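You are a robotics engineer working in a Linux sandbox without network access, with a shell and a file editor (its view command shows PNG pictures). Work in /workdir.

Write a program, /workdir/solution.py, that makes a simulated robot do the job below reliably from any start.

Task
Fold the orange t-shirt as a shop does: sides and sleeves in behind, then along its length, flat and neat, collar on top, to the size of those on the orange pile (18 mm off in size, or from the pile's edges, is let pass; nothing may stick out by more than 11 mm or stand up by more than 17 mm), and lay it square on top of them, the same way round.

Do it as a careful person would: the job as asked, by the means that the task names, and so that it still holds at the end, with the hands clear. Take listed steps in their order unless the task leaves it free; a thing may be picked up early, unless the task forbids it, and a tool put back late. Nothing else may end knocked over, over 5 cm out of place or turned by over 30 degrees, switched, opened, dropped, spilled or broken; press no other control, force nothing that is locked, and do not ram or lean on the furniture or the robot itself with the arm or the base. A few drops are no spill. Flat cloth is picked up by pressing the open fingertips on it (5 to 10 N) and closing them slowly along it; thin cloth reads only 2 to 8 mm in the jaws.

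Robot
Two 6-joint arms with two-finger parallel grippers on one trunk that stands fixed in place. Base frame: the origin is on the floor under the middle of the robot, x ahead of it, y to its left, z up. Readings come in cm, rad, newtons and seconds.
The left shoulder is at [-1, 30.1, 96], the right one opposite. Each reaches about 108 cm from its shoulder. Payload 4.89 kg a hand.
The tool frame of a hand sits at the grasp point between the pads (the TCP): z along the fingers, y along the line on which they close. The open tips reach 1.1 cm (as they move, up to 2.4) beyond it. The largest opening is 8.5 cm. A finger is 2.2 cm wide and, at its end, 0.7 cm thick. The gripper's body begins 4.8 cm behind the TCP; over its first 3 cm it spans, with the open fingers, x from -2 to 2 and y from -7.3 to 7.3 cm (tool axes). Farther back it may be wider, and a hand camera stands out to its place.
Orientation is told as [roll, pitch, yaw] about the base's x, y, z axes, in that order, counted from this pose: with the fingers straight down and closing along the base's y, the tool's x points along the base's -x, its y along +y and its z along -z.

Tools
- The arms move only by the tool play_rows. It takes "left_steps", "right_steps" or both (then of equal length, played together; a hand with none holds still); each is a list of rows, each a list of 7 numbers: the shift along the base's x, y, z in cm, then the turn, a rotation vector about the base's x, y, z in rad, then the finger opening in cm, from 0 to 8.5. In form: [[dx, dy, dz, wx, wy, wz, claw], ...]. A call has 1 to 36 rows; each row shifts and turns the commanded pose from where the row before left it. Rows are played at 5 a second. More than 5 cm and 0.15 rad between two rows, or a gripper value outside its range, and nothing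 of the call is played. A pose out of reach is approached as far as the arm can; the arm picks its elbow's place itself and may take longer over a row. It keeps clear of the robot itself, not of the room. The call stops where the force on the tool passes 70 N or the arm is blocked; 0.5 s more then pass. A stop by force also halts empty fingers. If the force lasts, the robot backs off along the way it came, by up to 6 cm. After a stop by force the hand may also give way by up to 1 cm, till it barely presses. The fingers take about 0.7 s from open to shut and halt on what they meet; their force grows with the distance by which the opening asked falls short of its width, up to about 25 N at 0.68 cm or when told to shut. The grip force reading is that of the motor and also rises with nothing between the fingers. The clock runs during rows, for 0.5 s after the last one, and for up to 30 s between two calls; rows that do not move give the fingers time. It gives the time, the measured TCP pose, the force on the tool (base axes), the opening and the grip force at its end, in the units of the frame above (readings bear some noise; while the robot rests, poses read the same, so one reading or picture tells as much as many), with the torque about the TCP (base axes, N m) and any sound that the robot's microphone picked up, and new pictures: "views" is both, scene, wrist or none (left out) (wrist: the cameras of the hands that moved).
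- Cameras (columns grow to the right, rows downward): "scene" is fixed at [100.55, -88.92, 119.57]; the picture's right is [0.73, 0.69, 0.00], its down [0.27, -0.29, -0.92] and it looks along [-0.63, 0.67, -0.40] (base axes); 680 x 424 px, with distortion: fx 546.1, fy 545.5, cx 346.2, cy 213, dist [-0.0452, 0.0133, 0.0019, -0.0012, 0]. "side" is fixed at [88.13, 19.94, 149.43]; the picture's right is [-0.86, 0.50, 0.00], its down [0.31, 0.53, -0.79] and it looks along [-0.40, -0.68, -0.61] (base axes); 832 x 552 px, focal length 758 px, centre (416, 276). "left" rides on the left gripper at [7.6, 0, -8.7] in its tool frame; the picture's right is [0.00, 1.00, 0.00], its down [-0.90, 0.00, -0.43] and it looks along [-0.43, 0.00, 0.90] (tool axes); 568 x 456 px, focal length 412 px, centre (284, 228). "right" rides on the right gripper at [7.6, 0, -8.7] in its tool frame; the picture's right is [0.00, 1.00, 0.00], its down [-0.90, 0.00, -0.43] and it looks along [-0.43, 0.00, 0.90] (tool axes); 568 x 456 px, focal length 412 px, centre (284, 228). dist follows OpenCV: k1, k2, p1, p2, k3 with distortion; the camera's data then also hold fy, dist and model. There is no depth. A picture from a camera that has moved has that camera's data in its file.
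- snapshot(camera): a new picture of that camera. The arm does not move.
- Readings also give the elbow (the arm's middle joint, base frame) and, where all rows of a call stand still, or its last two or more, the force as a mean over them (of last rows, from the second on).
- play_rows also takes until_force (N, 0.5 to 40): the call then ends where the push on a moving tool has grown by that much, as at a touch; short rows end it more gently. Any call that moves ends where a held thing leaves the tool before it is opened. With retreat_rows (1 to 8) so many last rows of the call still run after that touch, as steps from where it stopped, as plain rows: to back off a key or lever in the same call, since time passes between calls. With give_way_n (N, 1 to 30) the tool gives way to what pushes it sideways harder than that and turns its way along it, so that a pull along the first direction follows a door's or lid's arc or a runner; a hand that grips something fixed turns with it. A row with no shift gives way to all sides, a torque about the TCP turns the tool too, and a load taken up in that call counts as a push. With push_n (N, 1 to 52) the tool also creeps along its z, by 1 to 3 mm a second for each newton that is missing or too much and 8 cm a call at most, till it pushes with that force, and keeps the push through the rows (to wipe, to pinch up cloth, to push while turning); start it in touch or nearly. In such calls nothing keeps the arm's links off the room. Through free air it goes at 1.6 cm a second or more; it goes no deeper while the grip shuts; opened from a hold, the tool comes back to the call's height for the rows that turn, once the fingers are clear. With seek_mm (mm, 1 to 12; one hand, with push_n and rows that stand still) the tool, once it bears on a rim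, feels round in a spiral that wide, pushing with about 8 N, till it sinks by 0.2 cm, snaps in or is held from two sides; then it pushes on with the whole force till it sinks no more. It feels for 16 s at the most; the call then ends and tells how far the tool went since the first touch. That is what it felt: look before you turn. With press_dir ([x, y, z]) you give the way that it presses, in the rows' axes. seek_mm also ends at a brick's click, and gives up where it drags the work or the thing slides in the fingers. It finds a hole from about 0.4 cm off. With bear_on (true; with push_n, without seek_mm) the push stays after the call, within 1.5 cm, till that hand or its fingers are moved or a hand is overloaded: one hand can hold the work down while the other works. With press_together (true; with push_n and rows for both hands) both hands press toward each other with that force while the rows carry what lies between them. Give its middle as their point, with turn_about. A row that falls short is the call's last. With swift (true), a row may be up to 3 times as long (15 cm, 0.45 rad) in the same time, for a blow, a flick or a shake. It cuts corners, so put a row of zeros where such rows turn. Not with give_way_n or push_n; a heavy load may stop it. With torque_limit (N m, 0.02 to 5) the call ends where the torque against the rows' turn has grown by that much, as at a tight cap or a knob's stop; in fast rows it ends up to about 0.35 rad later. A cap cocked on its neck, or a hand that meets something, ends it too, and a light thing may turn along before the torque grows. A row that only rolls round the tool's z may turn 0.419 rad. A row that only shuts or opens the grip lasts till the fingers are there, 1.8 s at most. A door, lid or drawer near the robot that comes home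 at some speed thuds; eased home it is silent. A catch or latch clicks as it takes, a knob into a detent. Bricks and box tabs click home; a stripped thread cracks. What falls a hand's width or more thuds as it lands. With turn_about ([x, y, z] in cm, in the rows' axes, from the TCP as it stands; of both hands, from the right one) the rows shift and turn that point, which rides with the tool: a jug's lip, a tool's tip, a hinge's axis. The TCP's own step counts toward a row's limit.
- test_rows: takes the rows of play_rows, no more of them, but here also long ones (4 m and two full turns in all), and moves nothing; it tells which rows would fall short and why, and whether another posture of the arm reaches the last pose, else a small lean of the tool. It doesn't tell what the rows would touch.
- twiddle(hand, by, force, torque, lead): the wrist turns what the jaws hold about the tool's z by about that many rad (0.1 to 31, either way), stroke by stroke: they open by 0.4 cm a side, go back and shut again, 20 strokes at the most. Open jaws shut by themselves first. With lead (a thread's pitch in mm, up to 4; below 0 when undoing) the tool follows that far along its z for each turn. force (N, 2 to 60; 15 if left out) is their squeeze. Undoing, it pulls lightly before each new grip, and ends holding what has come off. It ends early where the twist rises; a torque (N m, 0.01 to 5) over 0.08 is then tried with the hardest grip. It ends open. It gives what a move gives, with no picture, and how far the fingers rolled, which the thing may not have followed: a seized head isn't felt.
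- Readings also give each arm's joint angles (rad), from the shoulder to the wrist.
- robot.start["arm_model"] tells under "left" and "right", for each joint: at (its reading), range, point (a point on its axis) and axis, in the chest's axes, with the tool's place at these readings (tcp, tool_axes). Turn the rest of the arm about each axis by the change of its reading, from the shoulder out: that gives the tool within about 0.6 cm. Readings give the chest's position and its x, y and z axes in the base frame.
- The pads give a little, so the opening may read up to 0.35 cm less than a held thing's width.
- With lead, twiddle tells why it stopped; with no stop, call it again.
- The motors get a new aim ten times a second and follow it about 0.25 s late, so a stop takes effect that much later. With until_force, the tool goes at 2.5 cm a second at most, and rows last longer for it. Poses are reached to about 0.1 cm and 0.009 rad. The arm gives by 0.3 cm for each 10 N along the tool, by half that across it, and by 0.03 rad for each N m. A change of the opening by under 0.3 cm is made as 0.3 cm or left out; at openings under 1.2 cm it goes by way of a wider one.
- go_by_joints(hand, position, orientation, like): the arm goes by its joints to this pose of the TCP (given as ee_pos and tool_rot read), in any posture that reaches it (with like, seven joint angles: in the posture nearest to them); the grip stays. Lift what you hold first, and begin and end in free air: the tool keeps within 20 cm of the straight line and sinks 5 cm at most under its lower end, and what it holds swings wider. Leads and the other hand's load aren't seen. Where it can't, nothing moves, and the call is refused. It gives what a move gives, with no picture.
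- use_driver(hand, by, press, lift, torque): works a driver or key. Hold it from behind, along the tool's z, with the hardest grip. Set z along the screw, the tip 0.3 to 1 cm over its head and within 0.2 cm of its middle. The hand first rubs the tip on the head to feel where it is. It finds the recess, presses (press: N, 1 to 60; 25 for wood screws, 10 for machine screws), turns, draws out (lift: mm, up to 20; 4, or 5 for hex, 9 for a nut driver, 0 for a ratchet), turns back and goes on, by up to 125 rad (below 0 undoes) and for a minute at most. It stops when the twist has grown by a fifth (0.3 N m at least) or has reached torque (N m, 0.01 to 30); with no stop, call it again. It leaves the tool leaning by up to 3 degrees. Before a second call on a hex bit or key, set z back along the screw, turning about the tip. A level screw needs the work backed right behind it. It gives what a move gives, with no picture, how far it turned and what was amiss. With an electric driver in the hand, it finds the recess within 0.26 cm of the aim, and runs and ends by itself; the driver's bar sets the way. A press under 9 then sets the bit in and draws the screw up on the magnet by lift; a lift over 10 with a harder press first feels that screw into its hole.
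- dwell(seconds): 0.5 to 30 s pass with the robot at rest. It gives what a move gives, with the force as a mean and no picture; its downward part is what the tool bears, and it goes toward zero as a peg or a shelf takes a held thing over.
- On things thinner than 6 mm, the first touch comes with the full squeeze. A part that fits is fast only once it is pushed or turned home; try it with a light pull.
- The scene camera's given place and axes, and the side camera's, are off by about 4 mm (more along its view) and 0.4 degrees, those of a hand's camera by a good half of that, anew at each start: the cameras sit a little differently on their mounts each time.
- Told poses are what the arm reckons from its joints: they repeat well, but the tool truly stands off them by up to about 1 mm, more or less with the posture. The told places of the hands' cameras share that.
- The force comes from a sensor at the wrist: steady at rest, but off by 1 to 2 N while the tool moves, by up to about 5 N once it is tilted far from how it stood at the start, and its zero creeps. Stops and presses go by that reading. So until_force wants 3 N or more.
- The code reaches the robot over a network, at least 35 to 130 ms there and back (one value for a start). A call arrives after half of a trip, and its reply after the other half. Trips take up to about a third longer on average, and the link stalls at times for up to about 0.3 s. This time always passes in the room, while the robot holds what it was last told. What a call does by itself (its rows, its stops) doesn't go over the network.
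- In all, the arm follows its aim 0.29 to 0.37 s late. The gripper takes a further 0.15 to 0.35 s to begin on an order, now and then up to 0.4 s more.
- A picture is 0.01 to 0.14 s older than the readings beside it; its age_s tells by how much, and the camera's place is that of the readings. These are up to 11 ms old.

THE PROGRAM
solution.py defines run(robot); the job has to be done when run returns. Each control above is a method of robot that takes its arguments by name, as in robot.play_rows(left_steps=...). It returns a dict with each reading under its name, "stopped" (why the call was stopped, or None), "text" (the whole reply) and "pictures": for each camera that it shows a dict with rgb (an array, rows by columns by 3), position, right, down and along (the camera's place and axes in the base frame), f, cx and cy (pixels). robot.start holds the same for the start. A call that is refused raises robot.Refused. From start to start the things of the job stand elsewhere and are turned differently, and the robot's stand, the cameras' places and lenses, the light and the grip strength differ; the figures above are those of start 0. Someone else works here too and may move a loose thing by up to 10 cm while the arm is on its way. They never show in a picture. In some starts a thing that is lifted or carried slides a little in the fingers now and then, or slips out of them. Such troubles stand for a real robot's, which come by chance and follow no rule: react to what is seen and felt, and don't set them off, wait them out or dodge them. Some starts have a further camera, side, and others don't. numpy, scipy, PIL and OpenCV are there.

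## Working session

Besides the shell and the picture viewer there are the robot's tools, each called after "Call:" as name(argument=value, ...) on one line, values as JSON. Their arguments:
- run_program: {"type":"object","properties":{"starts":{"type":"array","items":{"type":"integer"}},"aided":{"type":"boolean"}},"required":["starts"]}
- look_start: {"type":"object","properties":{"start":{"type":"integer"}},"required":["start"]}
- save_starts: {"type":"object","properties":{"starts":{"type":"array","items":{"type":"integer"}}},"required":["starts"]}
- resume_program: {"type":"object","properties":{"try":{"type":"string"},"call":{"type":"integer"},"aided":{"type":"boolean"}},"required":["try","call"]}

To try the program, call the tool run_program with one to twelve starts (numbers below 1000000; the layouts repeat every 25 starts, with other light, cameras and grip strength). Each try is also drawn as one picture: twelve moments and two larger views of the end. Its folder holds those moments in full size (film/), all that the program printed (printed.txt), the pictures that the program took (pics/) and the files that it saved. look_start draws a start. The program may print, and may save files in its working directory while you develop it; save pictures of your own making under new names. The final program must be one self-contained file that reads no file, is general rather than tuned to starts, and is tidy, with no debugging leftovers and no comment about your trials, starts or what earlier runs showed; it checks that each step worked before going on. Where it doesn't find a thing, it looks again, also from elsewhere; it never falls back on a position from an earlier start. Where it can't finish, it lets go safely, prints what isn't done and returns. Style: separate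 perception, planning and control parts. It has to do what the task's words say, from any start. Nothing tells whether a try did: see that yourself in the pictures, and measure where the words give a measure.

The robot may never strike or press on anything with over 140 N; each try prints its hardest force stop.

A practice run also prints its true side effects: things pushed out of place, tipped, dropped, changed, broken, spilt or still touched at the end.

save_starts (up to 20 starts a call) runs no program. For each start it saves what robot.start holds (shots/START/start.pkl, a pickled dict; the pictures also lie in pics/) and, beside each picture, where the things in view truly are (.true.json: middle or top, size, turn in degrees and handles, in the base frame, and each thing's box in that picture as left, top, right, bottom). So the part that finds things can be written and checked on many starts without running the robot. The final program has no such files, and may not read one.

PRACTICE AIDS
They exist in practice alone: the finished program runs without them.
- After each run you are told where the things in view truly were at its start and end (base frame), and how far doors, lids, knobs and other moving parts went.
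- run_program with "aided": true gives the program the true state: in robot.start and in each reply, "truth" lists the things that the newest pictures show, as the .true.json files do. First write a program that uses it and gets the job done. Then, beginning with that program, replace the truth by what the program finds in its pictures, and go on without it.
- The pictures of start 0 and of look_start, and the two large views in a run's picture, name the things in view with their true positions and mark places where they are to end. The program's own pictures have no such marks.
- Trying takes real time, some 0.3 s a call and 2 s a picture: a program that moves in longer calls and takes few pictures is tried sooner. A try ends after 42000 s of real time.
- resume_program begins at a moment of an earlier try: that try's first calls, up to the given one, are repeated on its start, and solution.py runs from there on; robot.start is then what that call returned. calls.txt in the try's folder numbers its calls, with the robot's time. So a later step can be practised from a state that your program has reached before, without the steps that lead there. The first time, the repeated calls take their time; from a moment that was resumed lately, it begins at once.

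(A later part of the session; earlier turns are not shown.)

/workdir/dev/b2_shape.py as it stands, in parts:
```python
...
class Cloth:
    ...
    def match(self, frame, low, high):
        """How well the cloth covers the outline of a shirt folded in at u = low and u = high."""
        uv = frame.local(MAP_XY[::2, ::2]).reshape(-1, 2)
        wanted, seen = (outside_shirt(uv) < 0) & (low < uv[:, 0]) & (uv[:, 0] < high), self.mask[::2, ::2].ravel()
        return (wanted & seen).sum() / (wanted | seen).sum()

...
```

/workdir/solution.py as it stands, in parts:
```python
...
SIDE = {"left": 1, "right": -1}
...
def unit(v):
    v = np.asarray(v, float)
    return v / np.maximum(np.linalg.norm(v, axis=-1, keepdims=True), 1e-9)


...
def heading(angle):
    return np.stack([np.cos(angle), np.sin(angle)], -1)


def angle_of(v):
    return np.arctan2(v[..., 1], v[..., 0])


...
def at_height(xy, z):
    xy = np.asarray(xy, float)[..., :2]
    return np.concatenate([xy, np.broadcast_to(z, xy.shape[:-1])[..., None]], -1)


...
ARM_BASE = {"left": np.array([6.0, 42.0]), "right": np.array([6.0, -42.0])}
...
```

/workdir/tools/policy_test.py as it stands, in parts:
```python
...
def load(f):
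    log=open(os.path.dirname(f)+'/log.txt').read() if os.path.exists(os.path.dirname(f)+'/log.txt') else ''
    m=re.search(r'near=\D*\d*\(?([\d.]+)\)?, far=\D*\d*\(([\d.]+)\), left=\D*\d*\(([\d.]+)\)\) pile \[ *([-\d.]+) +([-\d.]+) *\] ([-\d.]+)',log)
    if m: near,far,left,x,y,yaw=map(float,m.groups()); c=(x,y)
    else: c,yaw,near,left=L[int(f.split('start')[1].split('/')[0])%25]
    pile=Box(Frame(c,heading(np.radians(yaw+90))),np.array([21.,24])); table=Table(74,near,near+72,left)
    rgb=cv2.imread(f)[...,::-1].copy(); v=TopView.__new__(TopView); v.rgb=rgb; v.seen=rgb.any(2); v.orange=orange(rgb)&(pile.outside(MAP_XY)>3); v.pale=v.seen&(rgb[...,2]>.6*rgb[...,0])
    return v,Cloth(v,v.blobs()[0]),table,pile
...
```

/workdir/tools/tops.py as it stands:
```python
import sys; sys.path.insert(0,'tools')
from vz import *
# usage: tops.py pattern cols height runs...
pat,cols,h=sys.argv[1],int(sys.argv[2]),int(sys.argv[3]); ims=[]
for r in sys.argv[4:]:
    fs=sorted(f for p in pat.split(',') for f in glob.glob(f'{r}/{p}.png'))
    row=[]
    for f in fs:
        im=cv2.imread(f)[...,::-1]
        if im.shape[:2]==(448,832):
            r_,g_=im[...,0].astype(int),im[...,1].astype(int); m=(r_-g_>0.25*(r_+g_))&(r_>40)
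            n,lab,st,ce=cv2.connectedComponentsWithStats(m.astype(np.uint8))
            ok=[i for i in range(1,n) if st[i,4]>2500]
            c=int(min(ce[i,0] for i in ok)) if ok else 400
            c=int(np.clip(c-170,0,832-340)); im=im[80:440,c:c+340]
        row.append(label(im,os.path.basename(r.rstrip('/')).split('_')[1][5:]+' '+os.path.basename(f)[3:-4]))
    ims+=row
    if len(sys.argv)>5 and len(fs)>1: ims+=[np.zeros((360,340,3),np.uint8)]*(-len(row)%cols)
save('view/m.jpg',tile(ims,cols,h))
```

```bash
cd /workdir && cat tools/mock.py; python3 - <<'E'
import pickle,glob
s=pickle.load(open(sorted(glob.glob('shots/*/start.pkl'))[0],'rb'))
print(s.keys()); 
import pprint; pprint.pprint(s['arm_model'],width=200)
E
cat runs/035_start1*/log.txt | grep -c 'other arm'; cat runs/0*/log.txt | grep 'short\|blocked' | sed 's/.* g[0-9.]* //' | sed 's/[0-9.]\+/N/g' | cut -c1-200 | sort | uniq -c | sort -rn | head -20
```

```text
"""Kinematic stand-in for the robot; the table picture follows what the job means to do."""
import sys,os,pickle,time; sys.path.insert(0,'/workdir')
import numpy as np, cv2
from scipy.spatial.transform import Rotation as R
import solution as S
L={0:((76,-80),-77,46,20),1:((59,-34.4),-112,25.75,65.5),3:((57,-37.2),-99,30.75,55),4:((49.4,-38.6),-85,20.5,59.75),6:((82.6,-29.9),-84,46,68),7:((50.9,-16),-117,21,75),8:((41.6,-20.6),-92,20.75,69.75),12:((80.7,-10.3),-65,46,80),17:((64.8,-41.2),-113,35.5,59.75),21:((65.4,-46),-98,35,55),9:((65.1,-18.1),-109,30,73)}
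class Refused(Exception): pass
class Mock:
    Refused=Refused
    def __init__(s,k):
        s.c,s.yaw,s.near,s.left=L[k]
        s.p={'left':np.array([53.,s.left-42,101]),'right':np.array([56.,s.left-85,105])}; s.R={h:R.identity() for h in s.p}; s.o={h:8.5 for h in s.p}
        s.clock=0; s.start=s.reply(); s.start['pictures']={}; s.worst=0
        s.base=np.full((*S.MAP_SHAPE,3),60,np.uint8); s.fill(s.base,[(s.near,s.left),(s.near+72,s.left),(s.near+72,s.left-130),(s.near,s.left-130)],(200,190,175))
        f=S.Frame(s.c,S.heading(np.radians(s.yaw+90))); s.fill(s.base,f.world(np.array([(1,1),(1,-1),(-1,-1),(-1,1)])*(10.3,11.6)),(200,90,30))
        for r in (4,5,6): cv2.polylines(s.base,[s.px(f.world((0,11.6)+r*S.heading(np.linspace(np.pi,2*np.pi,20))))],False,(150,60,20),1)
        s.show(S.Frame((s.near+32,s.c[1]+36),(1,0)).world([(0,13),(6,3),(12,0),(5,-5),(0,-11),(-5,-3),(-11,2),(-4,5)]))
    def px(s,P): return np.stack(S.xy_to_cell(P)[::-1],-1).round().astype(np.int32)
    def fill(s,im,P,c): cv2.fillPoly(im,[s.px(P)],c)
    def show(s,P,crown=None):
        s.im=s.base.copy(); s.fill(s.im,P,(200,90,30))
        if crown is not None: s.fill(s.im,crown+np.array([(4,4),(4,-4),(-4,-4),(-4,4)]),(210,200,190))
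    def reply(s):
        d={'stopped':None,'text':'every row is in reach','clock':round(s.clock,1),'pictures':{}}
        for h in s.p:
            d.update({h+'_ee_pos':s.p[h].tolist(),h+'_tool_rot':s.R[h].as_euler('xyz').tolist(),h+'_contact_force':[0,0,6*(s.p[h][2]<83)],h+'_opening':max(s.o[h],.3),h+'_grip_force':40 if s.o[h]==0 else 0})
        return d
    def play_rows(s,left_steps=None,right_steps=None,**k):
        if left_steps and right_steps: assert len(left_steps)==len(right_steps)
        for h,rows in (('left',left_steps),('right',right_steps)):
            if not rows: continue
            assert 1<=len(rows)<=36
            for r in rows:
                assert np.linalg.norm(r[:3])<=5 and np.linalg.norm(r[3:6])<=.15 and 0<=r[6]<=8.5,r
                s.p[h]=s.p[h]+r[:3]; s.R[h]=R.from_rotvec(r[3:6])*s.R[h]; s.o[h]=r[6]
            n=len(rows)
        s.clock+=n/5+.6
        d=s.reply()
        if 'until_force' in k and any(r and r[0][2]<0 for r in (left_steps,right_steps)):
            for h,rows in (('left',left_steps),('right',right_steps)):
                fl=76.3+4.1*(np.linalg.norm(s.p[h][:2]-s.c)<8)
                if rows and s.p[h][2]<fl: s.p[h][2]=fl; d=s.reply(); d['stopped']='touch'
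        return d
    def test_rows(s,**k): return {'text':'every row is in reach','stopped':None}
    def dwell(s,**k): return s.reply()
    def snapshot(s,camera):
        d=s.reply()
        if camera in s.p:
            A=s.R[camera].as_matrix()@np.diag([-1,1,-1]); c=dict(position=s.p[camera]+A@[7.6,0,-8.7],right=A@[0,1,0],down=A@[-.903,0,-.43],along=A@[-.43,0,.903],f=412.,cx=284.,cy=228.)
            v,u=np.indices((456,568)); ray=c['along']+((u+.5-284)/412)[...,None]*c['right']+((v+.5-228)/412)[...,None]*c['down']
            z=77 if s.p[camera][2]<118 and camera=='right' else 74.6
            P=c['position']+ray*((z-c['position'][2])/ray[...,2])[...,None]; r,cc=S.xy_to_cell(P[...,:2])
            c['rgb']=cv2.remap(s.im,cc.astype(np.float32),r.astype(np.float32),cv2.INTER_LINEAR); d['pictures']={camera:c}
        return d
k=int(sys.argv[1]); m=Mock(k); O=S.OUTLINE; st={}
def dense(P,n=12): return np.vstack([a+(b-a)*np.linspace(0,1,n)[:,None] for a,b in zip(P,np.roll(P,-1,0))])
SQ=np.array([(1,1),(1,-1),(-1,-1),(-1,1)])
p0=S.Hands.perform
def perform(h,mv):
    p0(h,mv); end=np.mean([r[-1][0][:2] for r in mv.lay.values()],0); drag=np.array(mv.release.way)
    if mv.name=='string': m.show(S.Frame(end,-drag).world([(0,-2),(9,30),(0,50),(-9,30)]))
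    elif mv.name in('ends','cuffs','side'): m.show(S.Frame(end-34*drag,drag).world(np.clip(dense(O),(-99,0),(99,34))))
    elif mv.name=='hem': f=S.Frame(end+2*drag,-drag); m.show(f.world(O),f.world(S.PRINT_MIDDLE))
    elif mv.name=='crease':
        a=S.normal_of(drag); up=a*np.sign(-a[0]); sg=np.sign(drag@S.normal_of(up)); st['f']=f=S.Frame(end-22*up-10.2*drag,up)
        m.show(f.world(np.clip(dense(O),(-99 if sg>0 else -10.2,0),(10.2 if sg>0 else 99,99))))
    elif mv.name=='side fold': m.show(st['f'].world(np.clip(dense(O),(-10.2,0),(10.2,99))))
    elif mv.name=='length fold': m.show(st['f'].world(SQ*(10.4,11.6)+(0,11.6)),st['f'].world((0,18)))
    else: m.show(S.Frame(end-7*drag,drag).world(SQ*(10.4,11.9)),end-12*drag)
S.Hands.perform=perform
r0=S.Relief.__init__
def rinit(r,pics,frame,lo,hi):
    r0(r,pics,frame,lo,lo+.3); r.z=np.full(r.z.shape,76.3 if lo<73.9 else 80.3); r.known=(np.abs(r.uv)<10).all(-1)
S.Relief.__init__=rinit
os.makedirs(f'/tmp/mock/m_start{k}',exist_ok=True); os.chdir(f'/tmp/mock/m_start{k}'); os.system('rm -f *')
t=time.time(); S.run(m); print('ok',k,round(m.clock),round(time.time()-t))
dict_keys(['stopped', 'text', 'clock', 'left_ee_pos', 'left_tool_rot', 'left_contact_force', 'left_torque', 'left_opening', 'left_grip_force', 'left_joint angles', 'left_elbow', 'right_ee_pos', 'right_tool_rot', 'right_contact_force', 'right_torque', 'right_opening', 'right_grip_force', 'right_joint angles', 'right_elbow', 'chest position', 'chest axes', 'pictures', 'arm_model'])
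{'left': {'at': [0.53494, 0.41818, 0.0, 1.30149, 1.7195, 1.5708, 0.53547],
          'axis': [[0.0, 0.0, -1.0], [0.5098, 0.8603, 0.0], [0.0, 0.0, 0.0], [0.5098, 0.8603, 0.0], [-0.5098, -0.8603, 0.0], [0.8603, -0.5098, 0.0], [0.0, 0.0, 1.0]],
          'point': [[6.0, 42.0, 0.0], [-1.04, 30.13, 0.0], [-1.04, 30.13, 0.0], [20.49, 32.6, 38.84], [53.84, 12.83, 33.03], [47.36, 1.91, 33.03], [55.97, -3.19, 23.03]],
          'range': [[-2.96706, 2.96706], [-1.65806, 1.95477], [0.0, 0.0], [0.03491, 2.86234], [-1.15192, 4.76475], [-2.96706, 2.96706], [-3.05433, 3.05433]],
          'slides': [False, False, False, False, False, False, False],
          'tcp': [55.97, -3.19, 8.83],
          'tool_axes': [[-1.0, -0.0005, 0.0], [-0.0005, 1.0, 0.0], [0.0, 0.0, -1.0]]},
 'right': {'at': [-0.747, -0.45675, 0.0, 2.06525, 1.60815, 1.56992, -0.74944],
           'axis': [[0.0, 0.0, 1.0], [0.6794, 0.7337, 0.0], [0.0, 0.0, 0.0], [0.6794, 0.7337, 0.0], [-0.6794, -0.7337, 0.0], [-0.7337, 0.6794, 0.0005], [0.0002, 0.0009, -1.0]],
           'point': [[6.0, -42.0, 0.0], [15.38, -31.87, 0.0], [15.38, -31.87, 0.0], [-7.27, -28.75, 38.14], [21.47, -55.37, 36.66], [30.1, -46.05, 36.66], [37.44, -52.83, 26.66]],
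           'range': [[-2.96706, 2.96706], [-1.65806, 1.95477], [0.0, 0.0], [0.03491, 2.86234], [-1.15192, 4.76475], [-2.96706, 2.96706], [-3.05433, 3.05433]],
           'slides': [False, False, False, False, False, False, False],
           'tcp': [37.44, -52.82, 12.45],
           'tool_axes': [[-1.0, -0.0024, -0.0002], [-0.0024, 1.0, 0.0009], [0.0002, 0.0009, -1.0]]}}
14
     19 right hand out of reach, approached as far as the arm can: row N (row N: the arm would meet the other arm; short by N cm and N rad)
     14 left hand out of reach, approached as far as the arm can: row N (row N: the arm would meet the other arm; short by N cm and N rad)
      6 right hand out of reach, approached as far as the arm can: row N (row N: joint N at its end (N is at the shoulder); short by N cm and N rad)
      6 left hand out of reach, approached as far as the arm can: row N (row N: the arm would meet the other arm; short by N cm and N rad) right hand out of reach, approached as far as the arm can: row N (row
      5 left hand out of reach, approached as far as the arm can: row N (row N: joint N at its end (N is at the shoulder); short by N cm and N rad)
      1 R[N,N,N] [N,N,N] F[N,-N,-N] oN gN
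```

View /workdir/view/m.jpg

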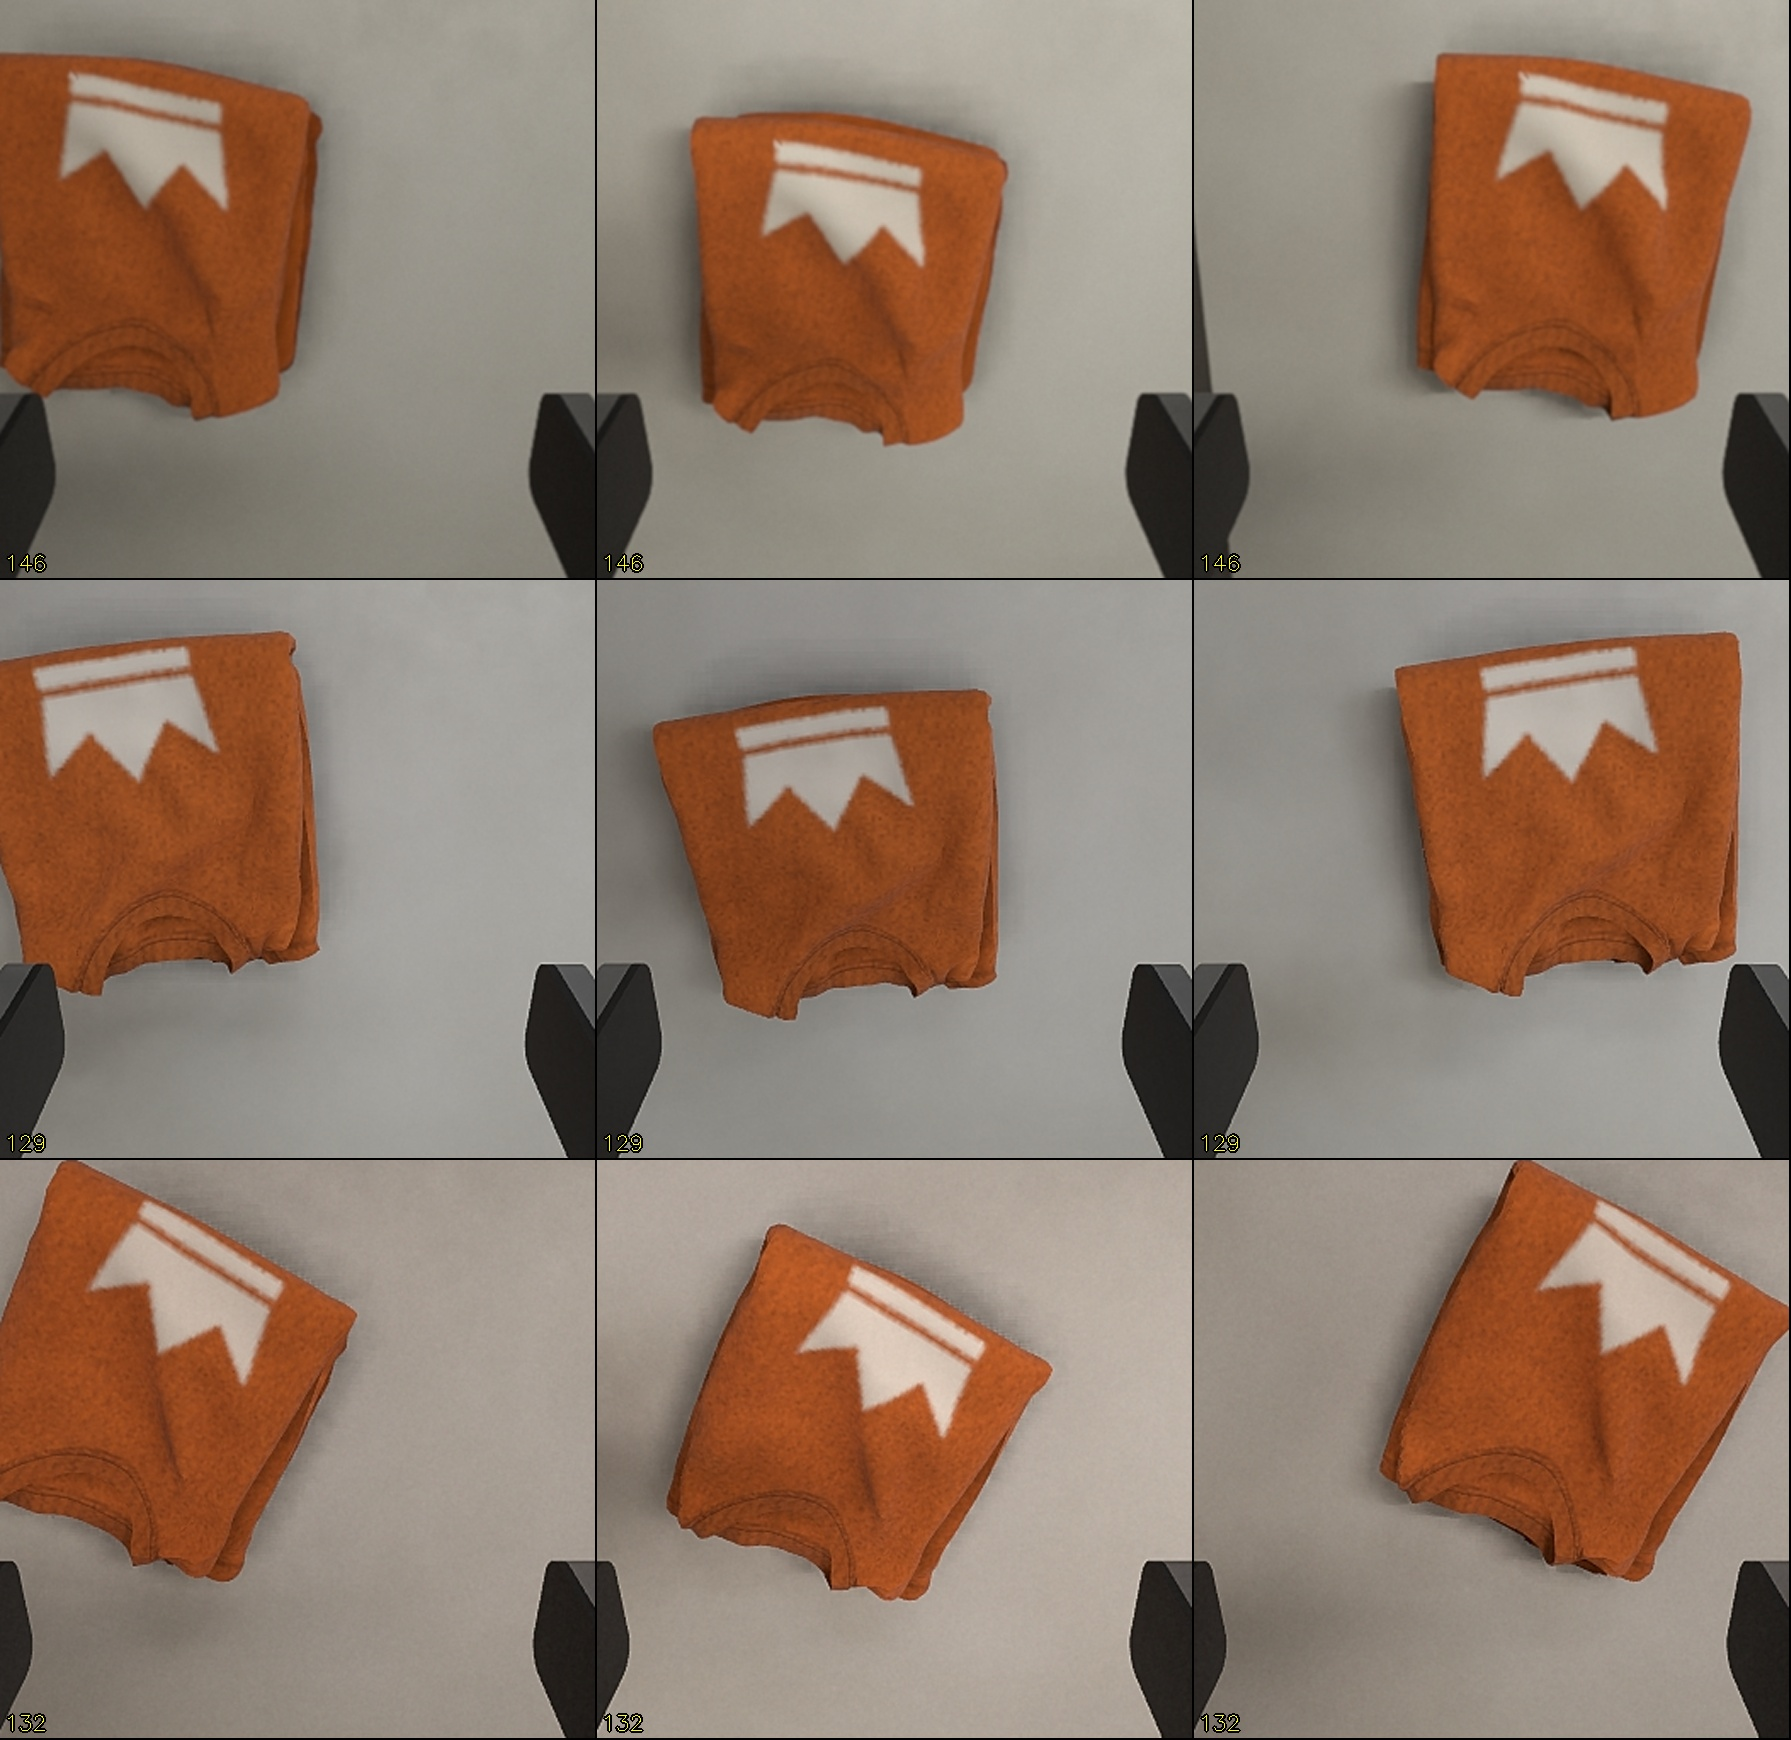

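```bash
cd /workdir && cat > tools/clear_fit.py <<'E'
import re,glob,sys,numpy as np
sys.path.insert(0,'/workdir')
import solution as S
from scipy.spatial.transform import Rotation as R
def joints(hand,tcp,rot):
    fingers=rot.apply([0,0,-1]); base=np.array([*S.ARM_BASE[hand],96.])
    wrist=tcp-24.2*fingers-base; radius=np.hypot(*wrist[:2])
    out=S.at_height(S.heading(S.angle_of(wrist)+S.SIDE[hand]*np.arcsin(min(13.4/radius,1))),0)
    aside=np.cross(S.UP,out); w2=wrist-10*S.unit(np.cross(aside,-fingers))
    r,z=w2@out,w2[2]; span=np.hypot(r,z); a=np.arctan2(z,r)+np.arccos(np.clip((42.5**2+span**2-39.2**2)/(2*42.5*span),-1,1))
    el=42.5*(np.cos(a)*out+np.sin(a)*S.UP); off=-S.SIDE[hand]*aside
    w1=r*out+z*S.UP
    cam=tcp+rot.apply([-7.6,0,8.7])-base
    P=dict(upper=(13.8*off,el+13.8*off),fore=(el+.7*off,w1+.7*off),w12=(w1+.7*off,w2),w23=(w2,wrist),tool=(wrist,tcp-base-6*fingers))
    return {k:(a+base,b+base) for k,(a,b) in P.items()}
def seg(a,b):
    t=np.linspace(0,1,30)[:,None]; A=a[0]+t*(a[1]-a[0]); B=b[0]+t*(b[1]-b[0]); return np.linalg.norm(A[:,None]-B,axis=-1).min()
rows=[]
pat=re.compile(r'L\[([^\]]*)\] \[([^\]]*)\].* R\[([^\]]*)\] \[([^\]]*)\]')
for f in sorted(glob.glob('runs/0*/log.txt')):
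    for l in open(f):
        m=pat.search(l)
        if not m: continue
        v=[np.array(eval(g),float) for g in m.groups()]
        A,B=joints('left',v[0],R.from_euler('xyz',v[1])),joints('right',v[2],R.from_euler('xyz',v[3]))
        d={(a,b):seg(A[a],B[b]) for a in A for b in B}; k=sorted(d,key=d.get)
        rows.append(('other arm' in l,d[k[0]],f.split('/')[1],l.split()[0],[(x,round(d[x],1)) for x in k[:3]],v[0],v[2]))
print(len(rows))
for r in rows:
    if r[0]: print('HIT',*r[2:])
for r in sorted([r for r in rows if not r[0]],key=lambda r:r[1])[:40:2]: print('ok ',*r[2:])
E
python3 tools/clear_fit.py | cut -c1-220
```

```text
2152
HIT 011_start26 #115 [(('w12', 'tool'), np.float64(9.6)), (('w23', 'tool'), np.float64(9.6)), (('w12', 'w23'), np.float64(9.7))] [57.8 38.1 87.7] [45.4 27.  89.1]
HIT 011_start26 #116 [(('w12', 'tool'), np.float64(9.3)), (('w23', 'tool'), np.float64(9.3)), (('w12', 'w23'), np.float64(9.7))] [56.2 40.4 82. ] [44.  29.1 84.7]
HIT 011_start26 #117 [(('w12', 'tool'), np.float64(9.3)), (('w23', 'tool'), np.float64(9.3)), (('w12', 'w23'), np.float64(9.7))] [55.8 41.1 80.3] [43.4 29.7 83. ]
HIT 011_start28 #151 [(('w12', 'tool'), np.float64(10.1)), (('w23', 'tool'), np.float64(10.1)), (('w12', 'w23'), np.float64(10.2))] [64.  35.2 82.7] [48.2 25.8 84.1]
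HIT 011_start28 #152 [(('w12', 'tool'), np.float64(9.9)), (('w23', 'tool'), np.float64(9.9)), (('w12', 'w23'), np.float64(10.1))] [63.6 35.9 79.6] [47.8 26.6 81.4]
HIT 011_start28 #153 [(('w12', 'tool'), np.float64(10.0)), (('w23', 'tool'), np.float64(10.0)), (('w12', 'w23'), np.float64(10.1))] [63.4 36.2 78.6] [47.5 26.9 80.1]
HIT 011_start28 #154 [(('w12', 'tool'), np.float64(10.0)), (('w23', 'tool'), np.float64(10.0)), (('w12', 'w23'), np.float64(10.0))] [62.4 37.8 80.7] [46.9 27.9 81.1]
HIT 011_start28 #161 [(('w12', 'tool'), np.float64(9.7)), (('w23', 'tool'), np.float64(9.7)), (('w12', 'w23'), np.float64(10.2))] [62.1 37.7 88.3] [47.2 27.8 91.6]
HIT 011_start28 #162 [(('w12', 'tool'), np.float64(9.5)), (('w23', 'tool'), np.float64(9.5)), (('w12', 'w23'), np.float64(10.4))] [62.1 37.7 84.2] [47.2 28.  88.5]
HIT 011_start28 #163 [(('w12', 'tool'), np.float64(9.7)), (('w23', 'tool'), np.float64(9.7)), (('w12', 'w23'), np.float64(10.8))] [62.1 37.8 83. ] [47.2 27.9 87.9]
HIT 011_start33 #91 [(('upper', 'w23'), np.float64(13.5)), (('upper', 'w12'), np.float64(14.2)), (('upper', 'tool'), np.float64(14.4))] [71.  43.6 99.6] [35.4 29.1 98.9]
HIT 011_start33 #92 [(('upper', 'w23'), np.float64(13.4)), (('upper', 'w12'), np.float64(14.0)), (('upper', 'tool'), np.float64(14.6))] [71.3 43.6 99. ] [35.1 29.6 97. ]
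HIT 011_start33 #96 [(('upper', 'w23'), np.float64(9.3)), (('upper', 'w12'), np.float64(9.6)), (('upper', 'tool'), np.float64(11.6))] [78.9 42.6 82.4] [31.8 34.  81. ]
HIT 011_start33 #146 [(('w12', 'w23'), np.float64(9.2)), (('w12', 'tool'), np.float64(9.2)), (('w23', 'w23'), np.float64(9.2))] [52.3 39.1 82.8] [39.7 28.  83.1]
HIT 011_start33 #147 [(('w12', 'tool'), np.float64(9.2)), (('w23', 'tool'), np.float64(9.2)), (('w12', 'w23'), np.float64(9.4))] [51.8 39.6 79.6] [39.6 28.3 81.3]
HIT 011_start33 #148 [(('w12', 'tool'), np.float64(9.1)), (('w23', 'tool'), np.float64(9.1)), (('w12', 'w23'), np.float64(9.2))] [51.6 39.9 78.6] [39.3 28.7 79.7]
HIT 011_start33 #149 [(('w12', 'tool'), np.float64(9.0)), (('w23', 'tool'), np.float64(9.0)), (('w12', 'w23'), np.float64(9.1))] [50.6 41.  79.2] [38.6 29.5 80.2]
HIT 011_start42 #137 [(('w12', 'tool'), np.float64(10.1)), (('w23', 'tool'), np.float64(10.1)), (('w12', 'w23'), np.float64(10.1))] [74.4 24.7 92.7] [60.7 15.9 93.5]
HIT 011_start42 #138 [(('w12', 'tool'), np.float64(8.9)), (('w23', 'tool'), np.float64(8.9)), (('w12', 'w23'), np.float64(8.9))] [72.4 29.  88.4] [58.4 21.  89.1]
HIT 011_start42 #139 [(('w12', 'tool'), np.float64(9.4)), (('w23', 'tool'), np.float64(9.4)), (('w12', 'w23'), np.float64(9.5))] [72.  29.8 87.5] [58.3 21.  89. ]
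HIT 011_start50 #14 [(('tool', 'upper'), np.float64(15.1)), (('w23', 'upper'), np.float64(17.9)), (('w12', 'upper'), np.float64(23.0))] [ 41.8 -25.5 118.1] [ 66.7 -56.5 122.7]
HIT 011_start50 #15 [(('tool', 'upper'), np.float64(15.0)), (('w23', 'upper'), np.float64(17.7)), (('w12', 'upper'), np.float64(22.9))] [ 41.7 -25.6 118.1] [ 66.6 -56.6 122.7]
HIT 011_start50 #86 [(('w23', 'w12'), np.float64(9.6)), (('w23', 'w23'), np.float64(9.6)), (('tool', 'w12'), np.float64(9.6))] [ 56.2 -10.3  92.7] [ 70.2 -17.3  92.6]
HIT 011_start50 #87 [(('tool', 'w12'), np.float64(9.5)), (('tool', 'w23'), np.float64(9.5)), (('w23', 'w12'), np.float64(9.6))] [ 54.1 -16.6  87.2] [ 67.8 -24.7  85.6]
HIT 011_start50 #88 [(('tool', 'w12'), np.float64(9.1)), (('tool', 'w23'), np.float64(9.1)), (('w23', 'w12'), np.float64(9.3))] [ 53.4 -18.8  85.3] [ 67.1 -26.8  83.4]
HIT 033_start100 #18 [(('tool', 'upper'), np.float64(21.8)), (('w23', 'upper'), np.float64(23.2)), (('w12', 'upper'), np.float64(29.5))] [ 41.9 -19.6 115.7] [ 67.1 -61.6 121.5]
HIT 035_start130 #252 [(('upper', 'tool'), np.float64(12.3)), (('upper', 'w23'), np.float64(14.2)), (('upper', 'w12'), np.float64(17.2))] [ 51.1  43.4 115.6] [ 17.9  21.9 115.4]
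HIT 035_start130 #253 [(('upper', 'tool'), np.float64(12.3)), (('upper', 'w23'), np.float64(14.2)), (('upper', 'w12'), np.float64(17.2))] [ 51.1  43.4 115.6] [ 17.9  21.9 115.4]
HIT 035_start132 #81 [(('upper', 'w23'), np.float64(14.8)), (('upper', 'tool'), np.float64(15.0)), (('upper', 'w12'), np.float64(16.6))] [72.8 37.5 98.8] [35.  24.1 98.4]
HIT 035_start132 #82 [(('upper', 'w23'), np.float64(14.9)), (('upper', 'tool'), np.float64(15.1)), (('upper', 'w12'), np.float64(16.5))] [72.9 37.4 98.7] [34.6 24.5 96.5]
HIT 035_start132 #83 [(('upper', 'w23'), np.float64(14.3)), (('upper', 'tool'), np.float64(14.6)), (('upper', 'w12'), np.float64(15.8))] [73.3 37.4 97.9] [34.3 25.  94.9]
HIT 035_start132 #90 [(('upper', 'w23'), np.float64(14.5)), (('upper', 'tool'), np.float64(14.6)), (('upper', 'w12'), np.float64(16.4))] [73.5 37.2 99.3] [35.6 24.  98.5]
HIT 035_start132 #91 [(('upper', 'w23'), np.float64(14.7)), (('upper', 'tool'), np.float64(14.9)), (('upper', 'w12'), np.float64(16.4))] [73.5 37.2 99.3] [35.1 24.5 96.6]
HIT 035_start132 #92 [(('upper', 'w23'), np.float64(14.5)), (('upper', 'tool'), np.float64(14.8)), (('upper', 'w12'), np.float64(16.1))] [73.7 37.1 98.6] [34.7 24.9 95. ]
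HIT 035_start137 #170 [(('upper', 'w23'), np.float64(12.8)), (('upper', 'w12'), np.float64(13.4)), (('upper', 'tool'), np.float64(14.2))] [90.1 37.6 97.6] [54.4 28.5 96.5]
HIT 035_start137 #171 [(('upper', 'w23'), np.float64(12.6)), (('upper', 'w12'), np.float64(13.2)), (('upper', 'tool'), np.float64(13.9))] [90.4 37.5 97. ] [54.4 28.7 95.8]
HIT 035_start137 #172 [(('upper', 'w23'), np.float64(12.6)), (('upper', 'w12'), np.float64(13.2)), (('upper', 'tool'), np.float64(14.1))] [90.4 37.5 96.9] [54.3 29.2 94.2]
HIT 035_start137 #185 [(('upper', 'w23'), np.float64(12.8)), (('upper', 'w12'), np.float64(13.4)), (('upper', 'tool'), np.float64(14.1))] [90.4 37.3 97.9] [54.6 28.3 96.5]
HIT 035_start137 #186 [(('upper', 'w23'), np.float64(12.5)), (('upper', 'w12'), np.float64(13.1)), (('upper', 'tool'), np.float64(13.9))] [90.6 37.3 97. ] [54.6 28.6 95.9]
HIT 035_start137 #187 [(('upper', 'w23'), np.float64(12.5)), (('upper', 'w12'), np.float64(13.1)), (('upper', 'tool'), np.float64(13.9))] [90.6 37.3 97. ] [54.6 28.6 95.9]
ok  000_startM #70 [(('w12', 'w23'), np.float64(7.5)), (('w12', 'tool'), np.float64(7.5)), (('w23', 'w23'), np.float64(7.5))] [64.1 -9.  77. ] [48.2 -5.5 77. ]
ok  000_startM #72 [(('w12', 'w23'), np.float64(7.5)), (('w12', 'tool'), np.float64(7.5)), (('w23', 'w23'), np.float64(7.5))] [64.1 -9.  77.2] [48.2 -5.5 77.2]
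ok  011_start26 #118 [(('w12', 'tool'), np.float64(9.2)), (('w23', 'tool'), np.float64(9.2)), (('w12', 'w23'), np.float64(9.6))] [55.7 41.1 89.4] [43.4 29.8 92.2]
ok  011_start33 #95 [(('upper', 'w23'), np.float64(10.0)), (('upper', 'w12'), np.float64(10.1)), (('upper', 'tool'), np.float64(12.5))] [78.9 43.9 76.5] [31.4 34.9 76.7]
ok  011_start33 #93 [(('upper', 'w23'), np.float64(10.2)), (('upper', 'w12'), np.float64(10.3)), (('upper', 'tool'), np.float64(12.6))] [78.8 43.9 76.4] [31.4 34.8 76.5]
ok  000_startM #73 [(('w12', 'tool'), np.float64(10.4)), (('w23', 'tool'), np.float64(10.4)), (('w12', 'w23'), np.float64(10.4))] [74.1 36.  79. ] [57.8 38.9 78.9]
ok  011_start50 #84 [(('w23', 'w12'), np.float64(10.9)), (('w23', 'w23'), np.float64(10.9)), (('tool', 'w12'), np.float64(10.9))] [64.5 14.8 76.6] [79.6 10.4 76.7]
ok  011_start42 #135 [(('w23', 'tool'), np.float64(11.9)), (('w23', 'w23'), np.float64(11.9)), (('w12', 'tool'), np.float64(11.9))] [86.4 -1.7 76.8] [72.4 -9.2 76.6]
ok  011_start42 #134 [(('w23', 'tool'), np.float64(12.0)), (('w12', 'tool'), np.float64(12.1)), (('w23', 'w23'), np.float64(12.1))] [86.4 -1.7 76.9] [72.3 -9.2 76.9]
ok  011_start26 #112 [(('w12', 'w23'), np.float64(13.1)), (('w12', 'tool'), np.float64(13.1)), (('w23', 'w23'), np.float64(13.1))] [82.5  3.6 76.9] [68.7 -5.7 76.9]
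ok  035_start132 #284 [(('upper', 'w12'), np.float64(13.5)), (('upper', 'w23'), np.float64(13.5)), (('w12', 'tool'), np.float64(15.6))] [50.8 55.1 80.3] [37.4 45.1 80.3]
ok  011_start33 #144 [(('w23', 'w23'), np.float64(13.8)), (('w23', 'tool'), np.float64(13.8)), (('w12', 'w23'), np.float64(13.8))] [82.   3.2 76.6] [68.5 -6.9 76.7]
ok  011_start33 #145 [(('w23', 'w23'), np.float64(14.0)), (('w23', 'tool'), np.float64(14.0)), (('w12', 'w23'), np.float64(14.0))] [80.8  4.7 76.8] [67.4 -5.5 76.8]
ok  035_start132 #286 [(('upper', 'w12'), np.float64(14.1)), (('upper', 'w23'), np.float64(14.1)), (('w12', 'tool'), np.float64(15.7))] [50.8 55.1 76.7] [37.4 45.1 76.5]
ok  011_start28 #150 [(('w12', 'w23'), np.float64(14.3)), (('w12', 'tool'), np.float64(14.3)), (('w23', 'w23'), np.float64(14.3))] [84.3 -0.6 76.9] [ 68.6 -10.1  76.6]
ok  011_start28 #148 [(('w12', 'tool'), np.float64(14.5)), (('w23', 'tool'), np.float64(14.5)), (('w12', 'w23'), np.float64(14.5))] [85.2 -2.3 76.9] [ 69.6 -11.7  77. ]
ok  011_start50 #18 [(('tool', 'upper'), np.float64(14.9)), (('w23', 'upper'), np.float64(17.4)), (('w12', 'upper'), np.float64(22.1))] [ 45.2 -26.5 118.7] [ 71.1 -56.5 123.8]
ok  035_start127 #240 [(('upper', 'tool'), np.float64(15.1)), (('upper', 'w23'), np.float64(16.5)), (('upper', 'w12'), np.float64(21.8))] [ 50.6  40.6 115.1] [ 15.7  16.1 115. ]
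ok  035_start127 #239 [(('upper', 'tool'), np.float64(15.6)), (('upper', 'w23'), np.float64(17.6)), (('upper', 'w12'), np.float64(21.8))] [ 49.6  39.9 115.1] [ 16.7  16.8 115. ]
ok  025_start26 #22 [(('w12', 'tool'), np.float64(15.8)), (('w23', 'tool'), np.float64(15.8)), (('w12', 'w23'), np.float64(15.9))] [57.9 39.4 76.9] [43.6 29.5 76.9]
```

```bash
cd /workdir && python3 tools/tops.py 'top0[4-9]*,top1*' 7 270 runs/035_start130 runs/035_start132
```

```text
(no output)
```

View /workdir/view/m.jpg

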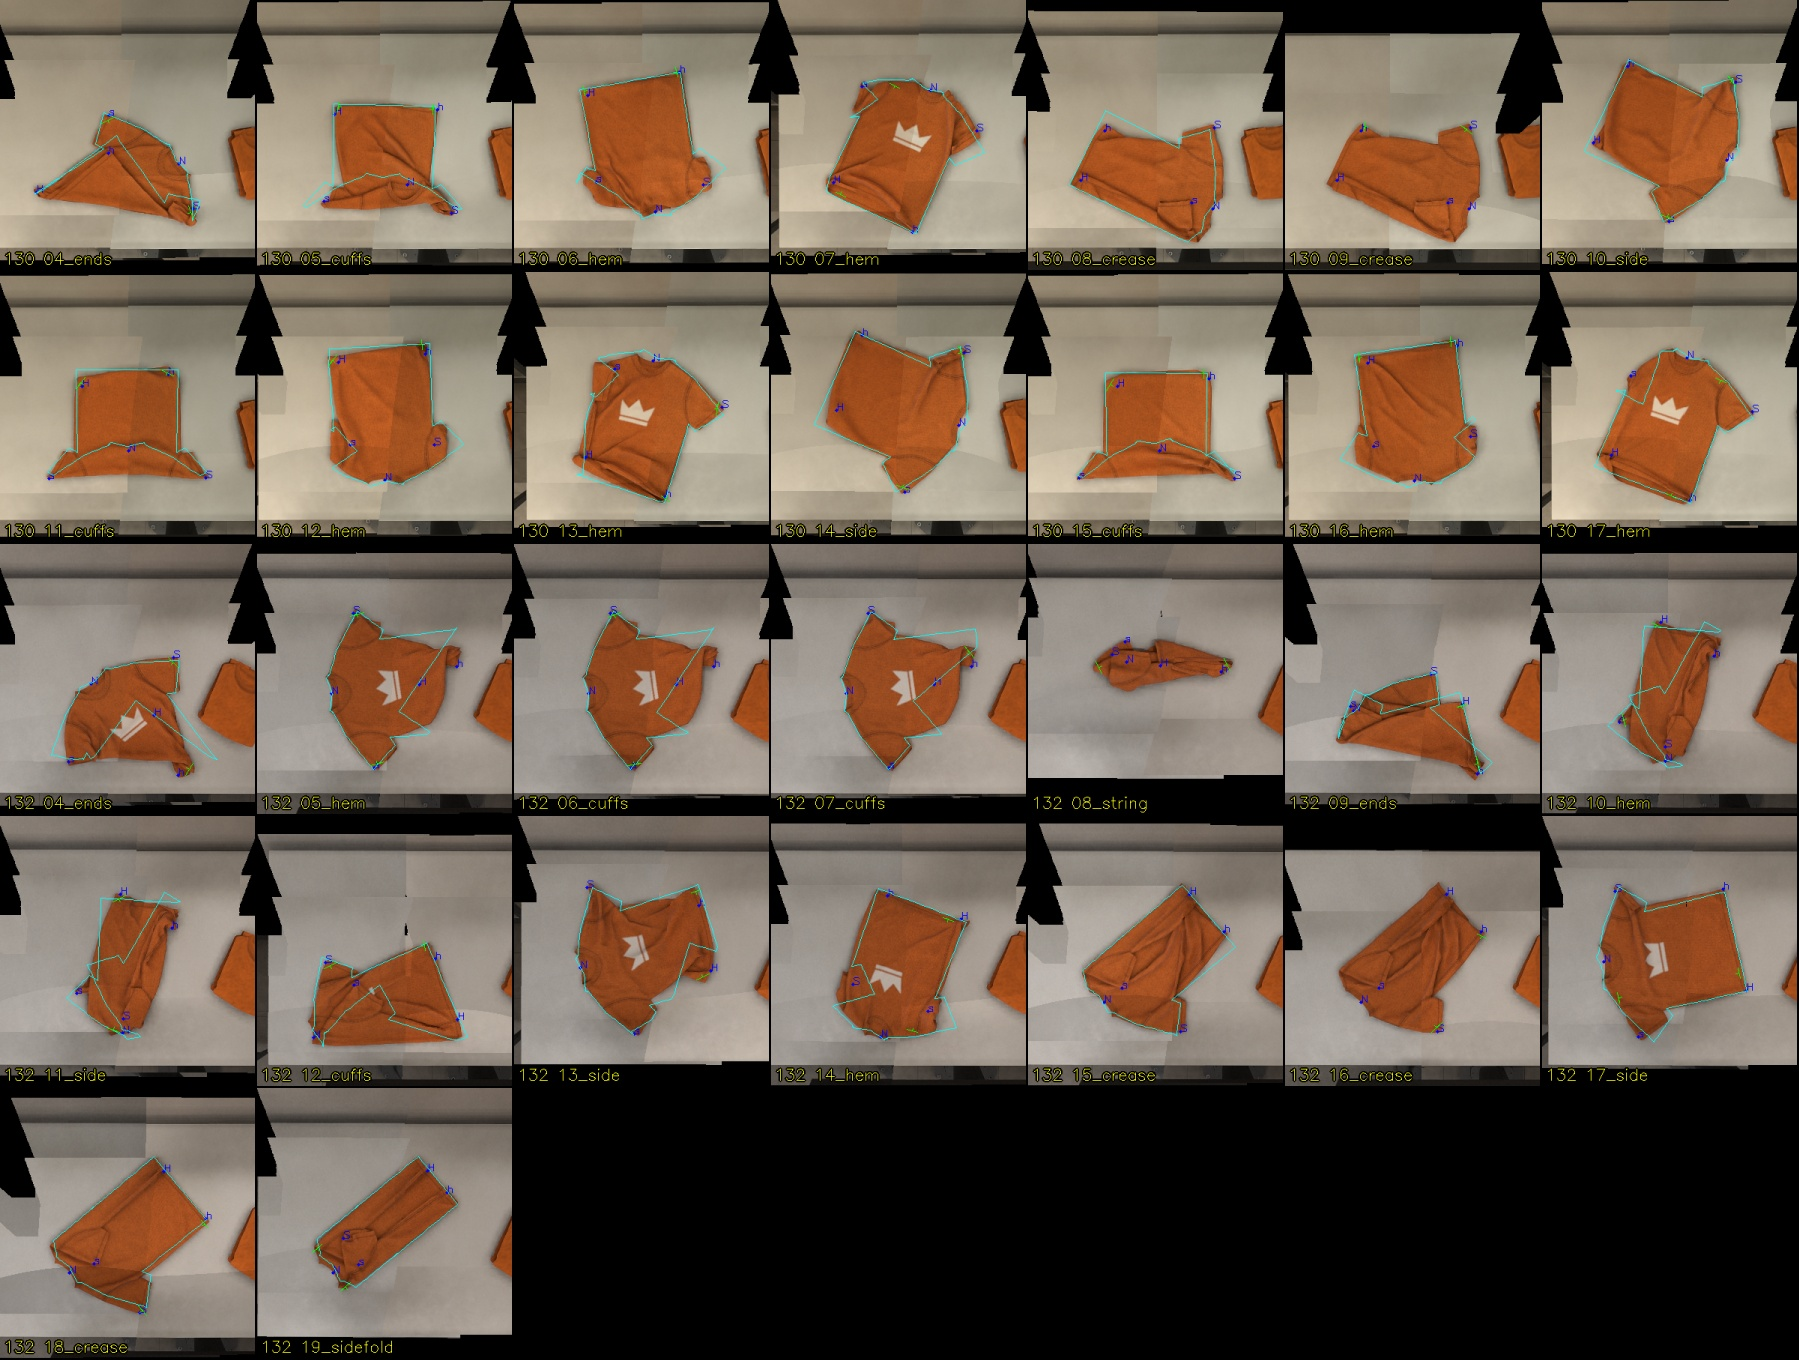

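```bash
cd /workdir && for f in runs/0[12]*/log.txt runs/03[0-2]*/log.txt runs/035*/log.txt; do python3 - "$f" <<'E'
import sys,re
o=[]
for l in open(sys.argv[1]):
    m=re.match(r"\s+truth \d+ (\S+) .*'top_z': ([\d.]+)",l)
    if m and ('fold' in m[1] or 'place' in m[1] or 'crease' in m[1] or 'pack' in m[1] or 'strip' in m[1]): o.append(f"{m[1]}={m[2]}")
if o: print(sys.argv[1].split('/')[1],*o)
E
done; grep -m3 truth runs/035_start146/log.txt | cut -c1-400; ls shots | head -30; cat shots/0/pics/*right.true.json 2>/dev/null | head -120 | tr -d '\n ' | cut -c1-2500
```

```text
011_start26 crease=76.5 fold=76.5
011_start28 crease=77.7 fold=77.6 fold=78.9
011_start29 crease=77.0
011_start33 crease=76.8 fold=77.2 fold=78.1 placed=83.8
011_start42 crease=76.9 fold=76.9
011_start50 crease=76.6 fold=77.6
012_start26 strip=76.5 fold=77.4 placed=81.3
013_start26 strip=76.5 fold=77.7 placed=80.4
014_start26 strip=76.5 fold=78.0 placed=84.2
015_start26 strip=76.5 fold=78.3 placed=82.7
016_start26 strip=76.5 fold=77.9 placed=81.2
017_start26 strip=76.5 fold=77.3 placed=82.6
018_start26 strip=76.5
019_start26 strip=76.5 fold=77.4 placed=81.5
020_start26 strip=76.5 fold=78.0 placed=82.1
021_start26 strip=76.5 fold=77.1 placed=81.3
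022_start26 strip=76.5 fold=78.2 placed=82.8
023_start26 strip=76.5 fold=77.7 placed=82.1
024_start26 strip=76.5 fold=77.7 placed=82.7
025_start26 strip=76.5 fold=78.0 placed=84.2
026_start26 strip=76.5 fold=77.5 placed=82.7
027_start26 strip=76.5 fold=77.2
028_start26 strip=76.5 fold=77.4
029_start26 strip=76.5 fold=77.8
030_start26 strip=76.5 fold=78.1
031_start26 strip=76.5 fold=77.5
032_start26 strip=76.5 fold=78.1
035_start127 crease=76.4 sidefold=76.8 lengthfold=78.4 placed=84.4 crease=78.0 sidefold=78.1 lengthfold=77.6 placed=82.4
035_start129 crease=76.8 sidefold=76.8 lengthfold=77.6 placed=82.1
035_start130 crease=76.7 crease=76.7
035_start132 crease=77.2 crease=77.2 crease=76.5 sidefold=78.5 lengthfold=78.1 placed=82.3
035_start137 crease=76.4
035_start146 crease=76.4 sidefold=77.6 lengthfold=78.0 placed=82.1
  truth 1 survey {'own_corners': [[56.5, -6.0, 74.2], [64.3, -5.5, 74.1], [64.2, -17.9, 74.1], [59.7, 0.4, 74.3]], 'neck': [72.5, -14.6, 74.2], 'top_z': 86.8, 'lies_open': 0.17, 'corners': [[54.8, 0.7, 74.4], [59.8, -17.2, 74.6], [73.4, -15.9, 74.7], [69.6, -0.1, 75.0]]}
  truth 2 string {'own_corners': [[62.0, 2.9, 75.3], [43.3, 16.0, 74.2], [49.2, 11.4, 74.1], [52.8, -19.7, 75.8]], 'neck': [59.6, -0.7, 74.2], 'top_z': 78.7, 'lies_open': 0.31, 'corners': [[42.2, 16.1, 74.2], [51.3, -23.0, 75.6], [55.3, -21.7, 74.8], [51.7, 13.3, 75.1]]}
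  truth 3 ends {'own_corners': [[55.9, -5.3, 75.4], [39.8, 17.3, 74.8], [72.2, 2.7, 74.6], [40.1, -22.4, 77.6]], 'neck': [62.1, -23.2, 74.2], 'top_z': 78.8, 'lies_open': 0.61, 'corners': [[36.3, -26.4, 76.4], [58.8, -28.2, 74.8], [71.9, 3.8, 74.6], [38.9, 17.6, 74.7]]}
0
1
10
11
12
13
14
15
16
17
18
19
2
20
21
22
23
24
3
4
5
6
7
8
9
{"time_s":0.0,"things":[{"name":"oranget-shirt","centre":[75.2,-42.0,77.5],"corners":[[64.1,-35.6,74.4],[72.7,-52.1,74.6],[85.7,-48.0,74.7],[78.8,-33.4,75.0]],"top_z":86.8,"own_corners":[[67.1,-41.8,74.2],[74.6,-39.8,74.1],[77.1,-51.8,74.1],[68.9,-34.9,74.3]],"lies_open":0.17,"neck":[84.6,-47.0,74.2],"box":[280,324,430,456]}]}
```

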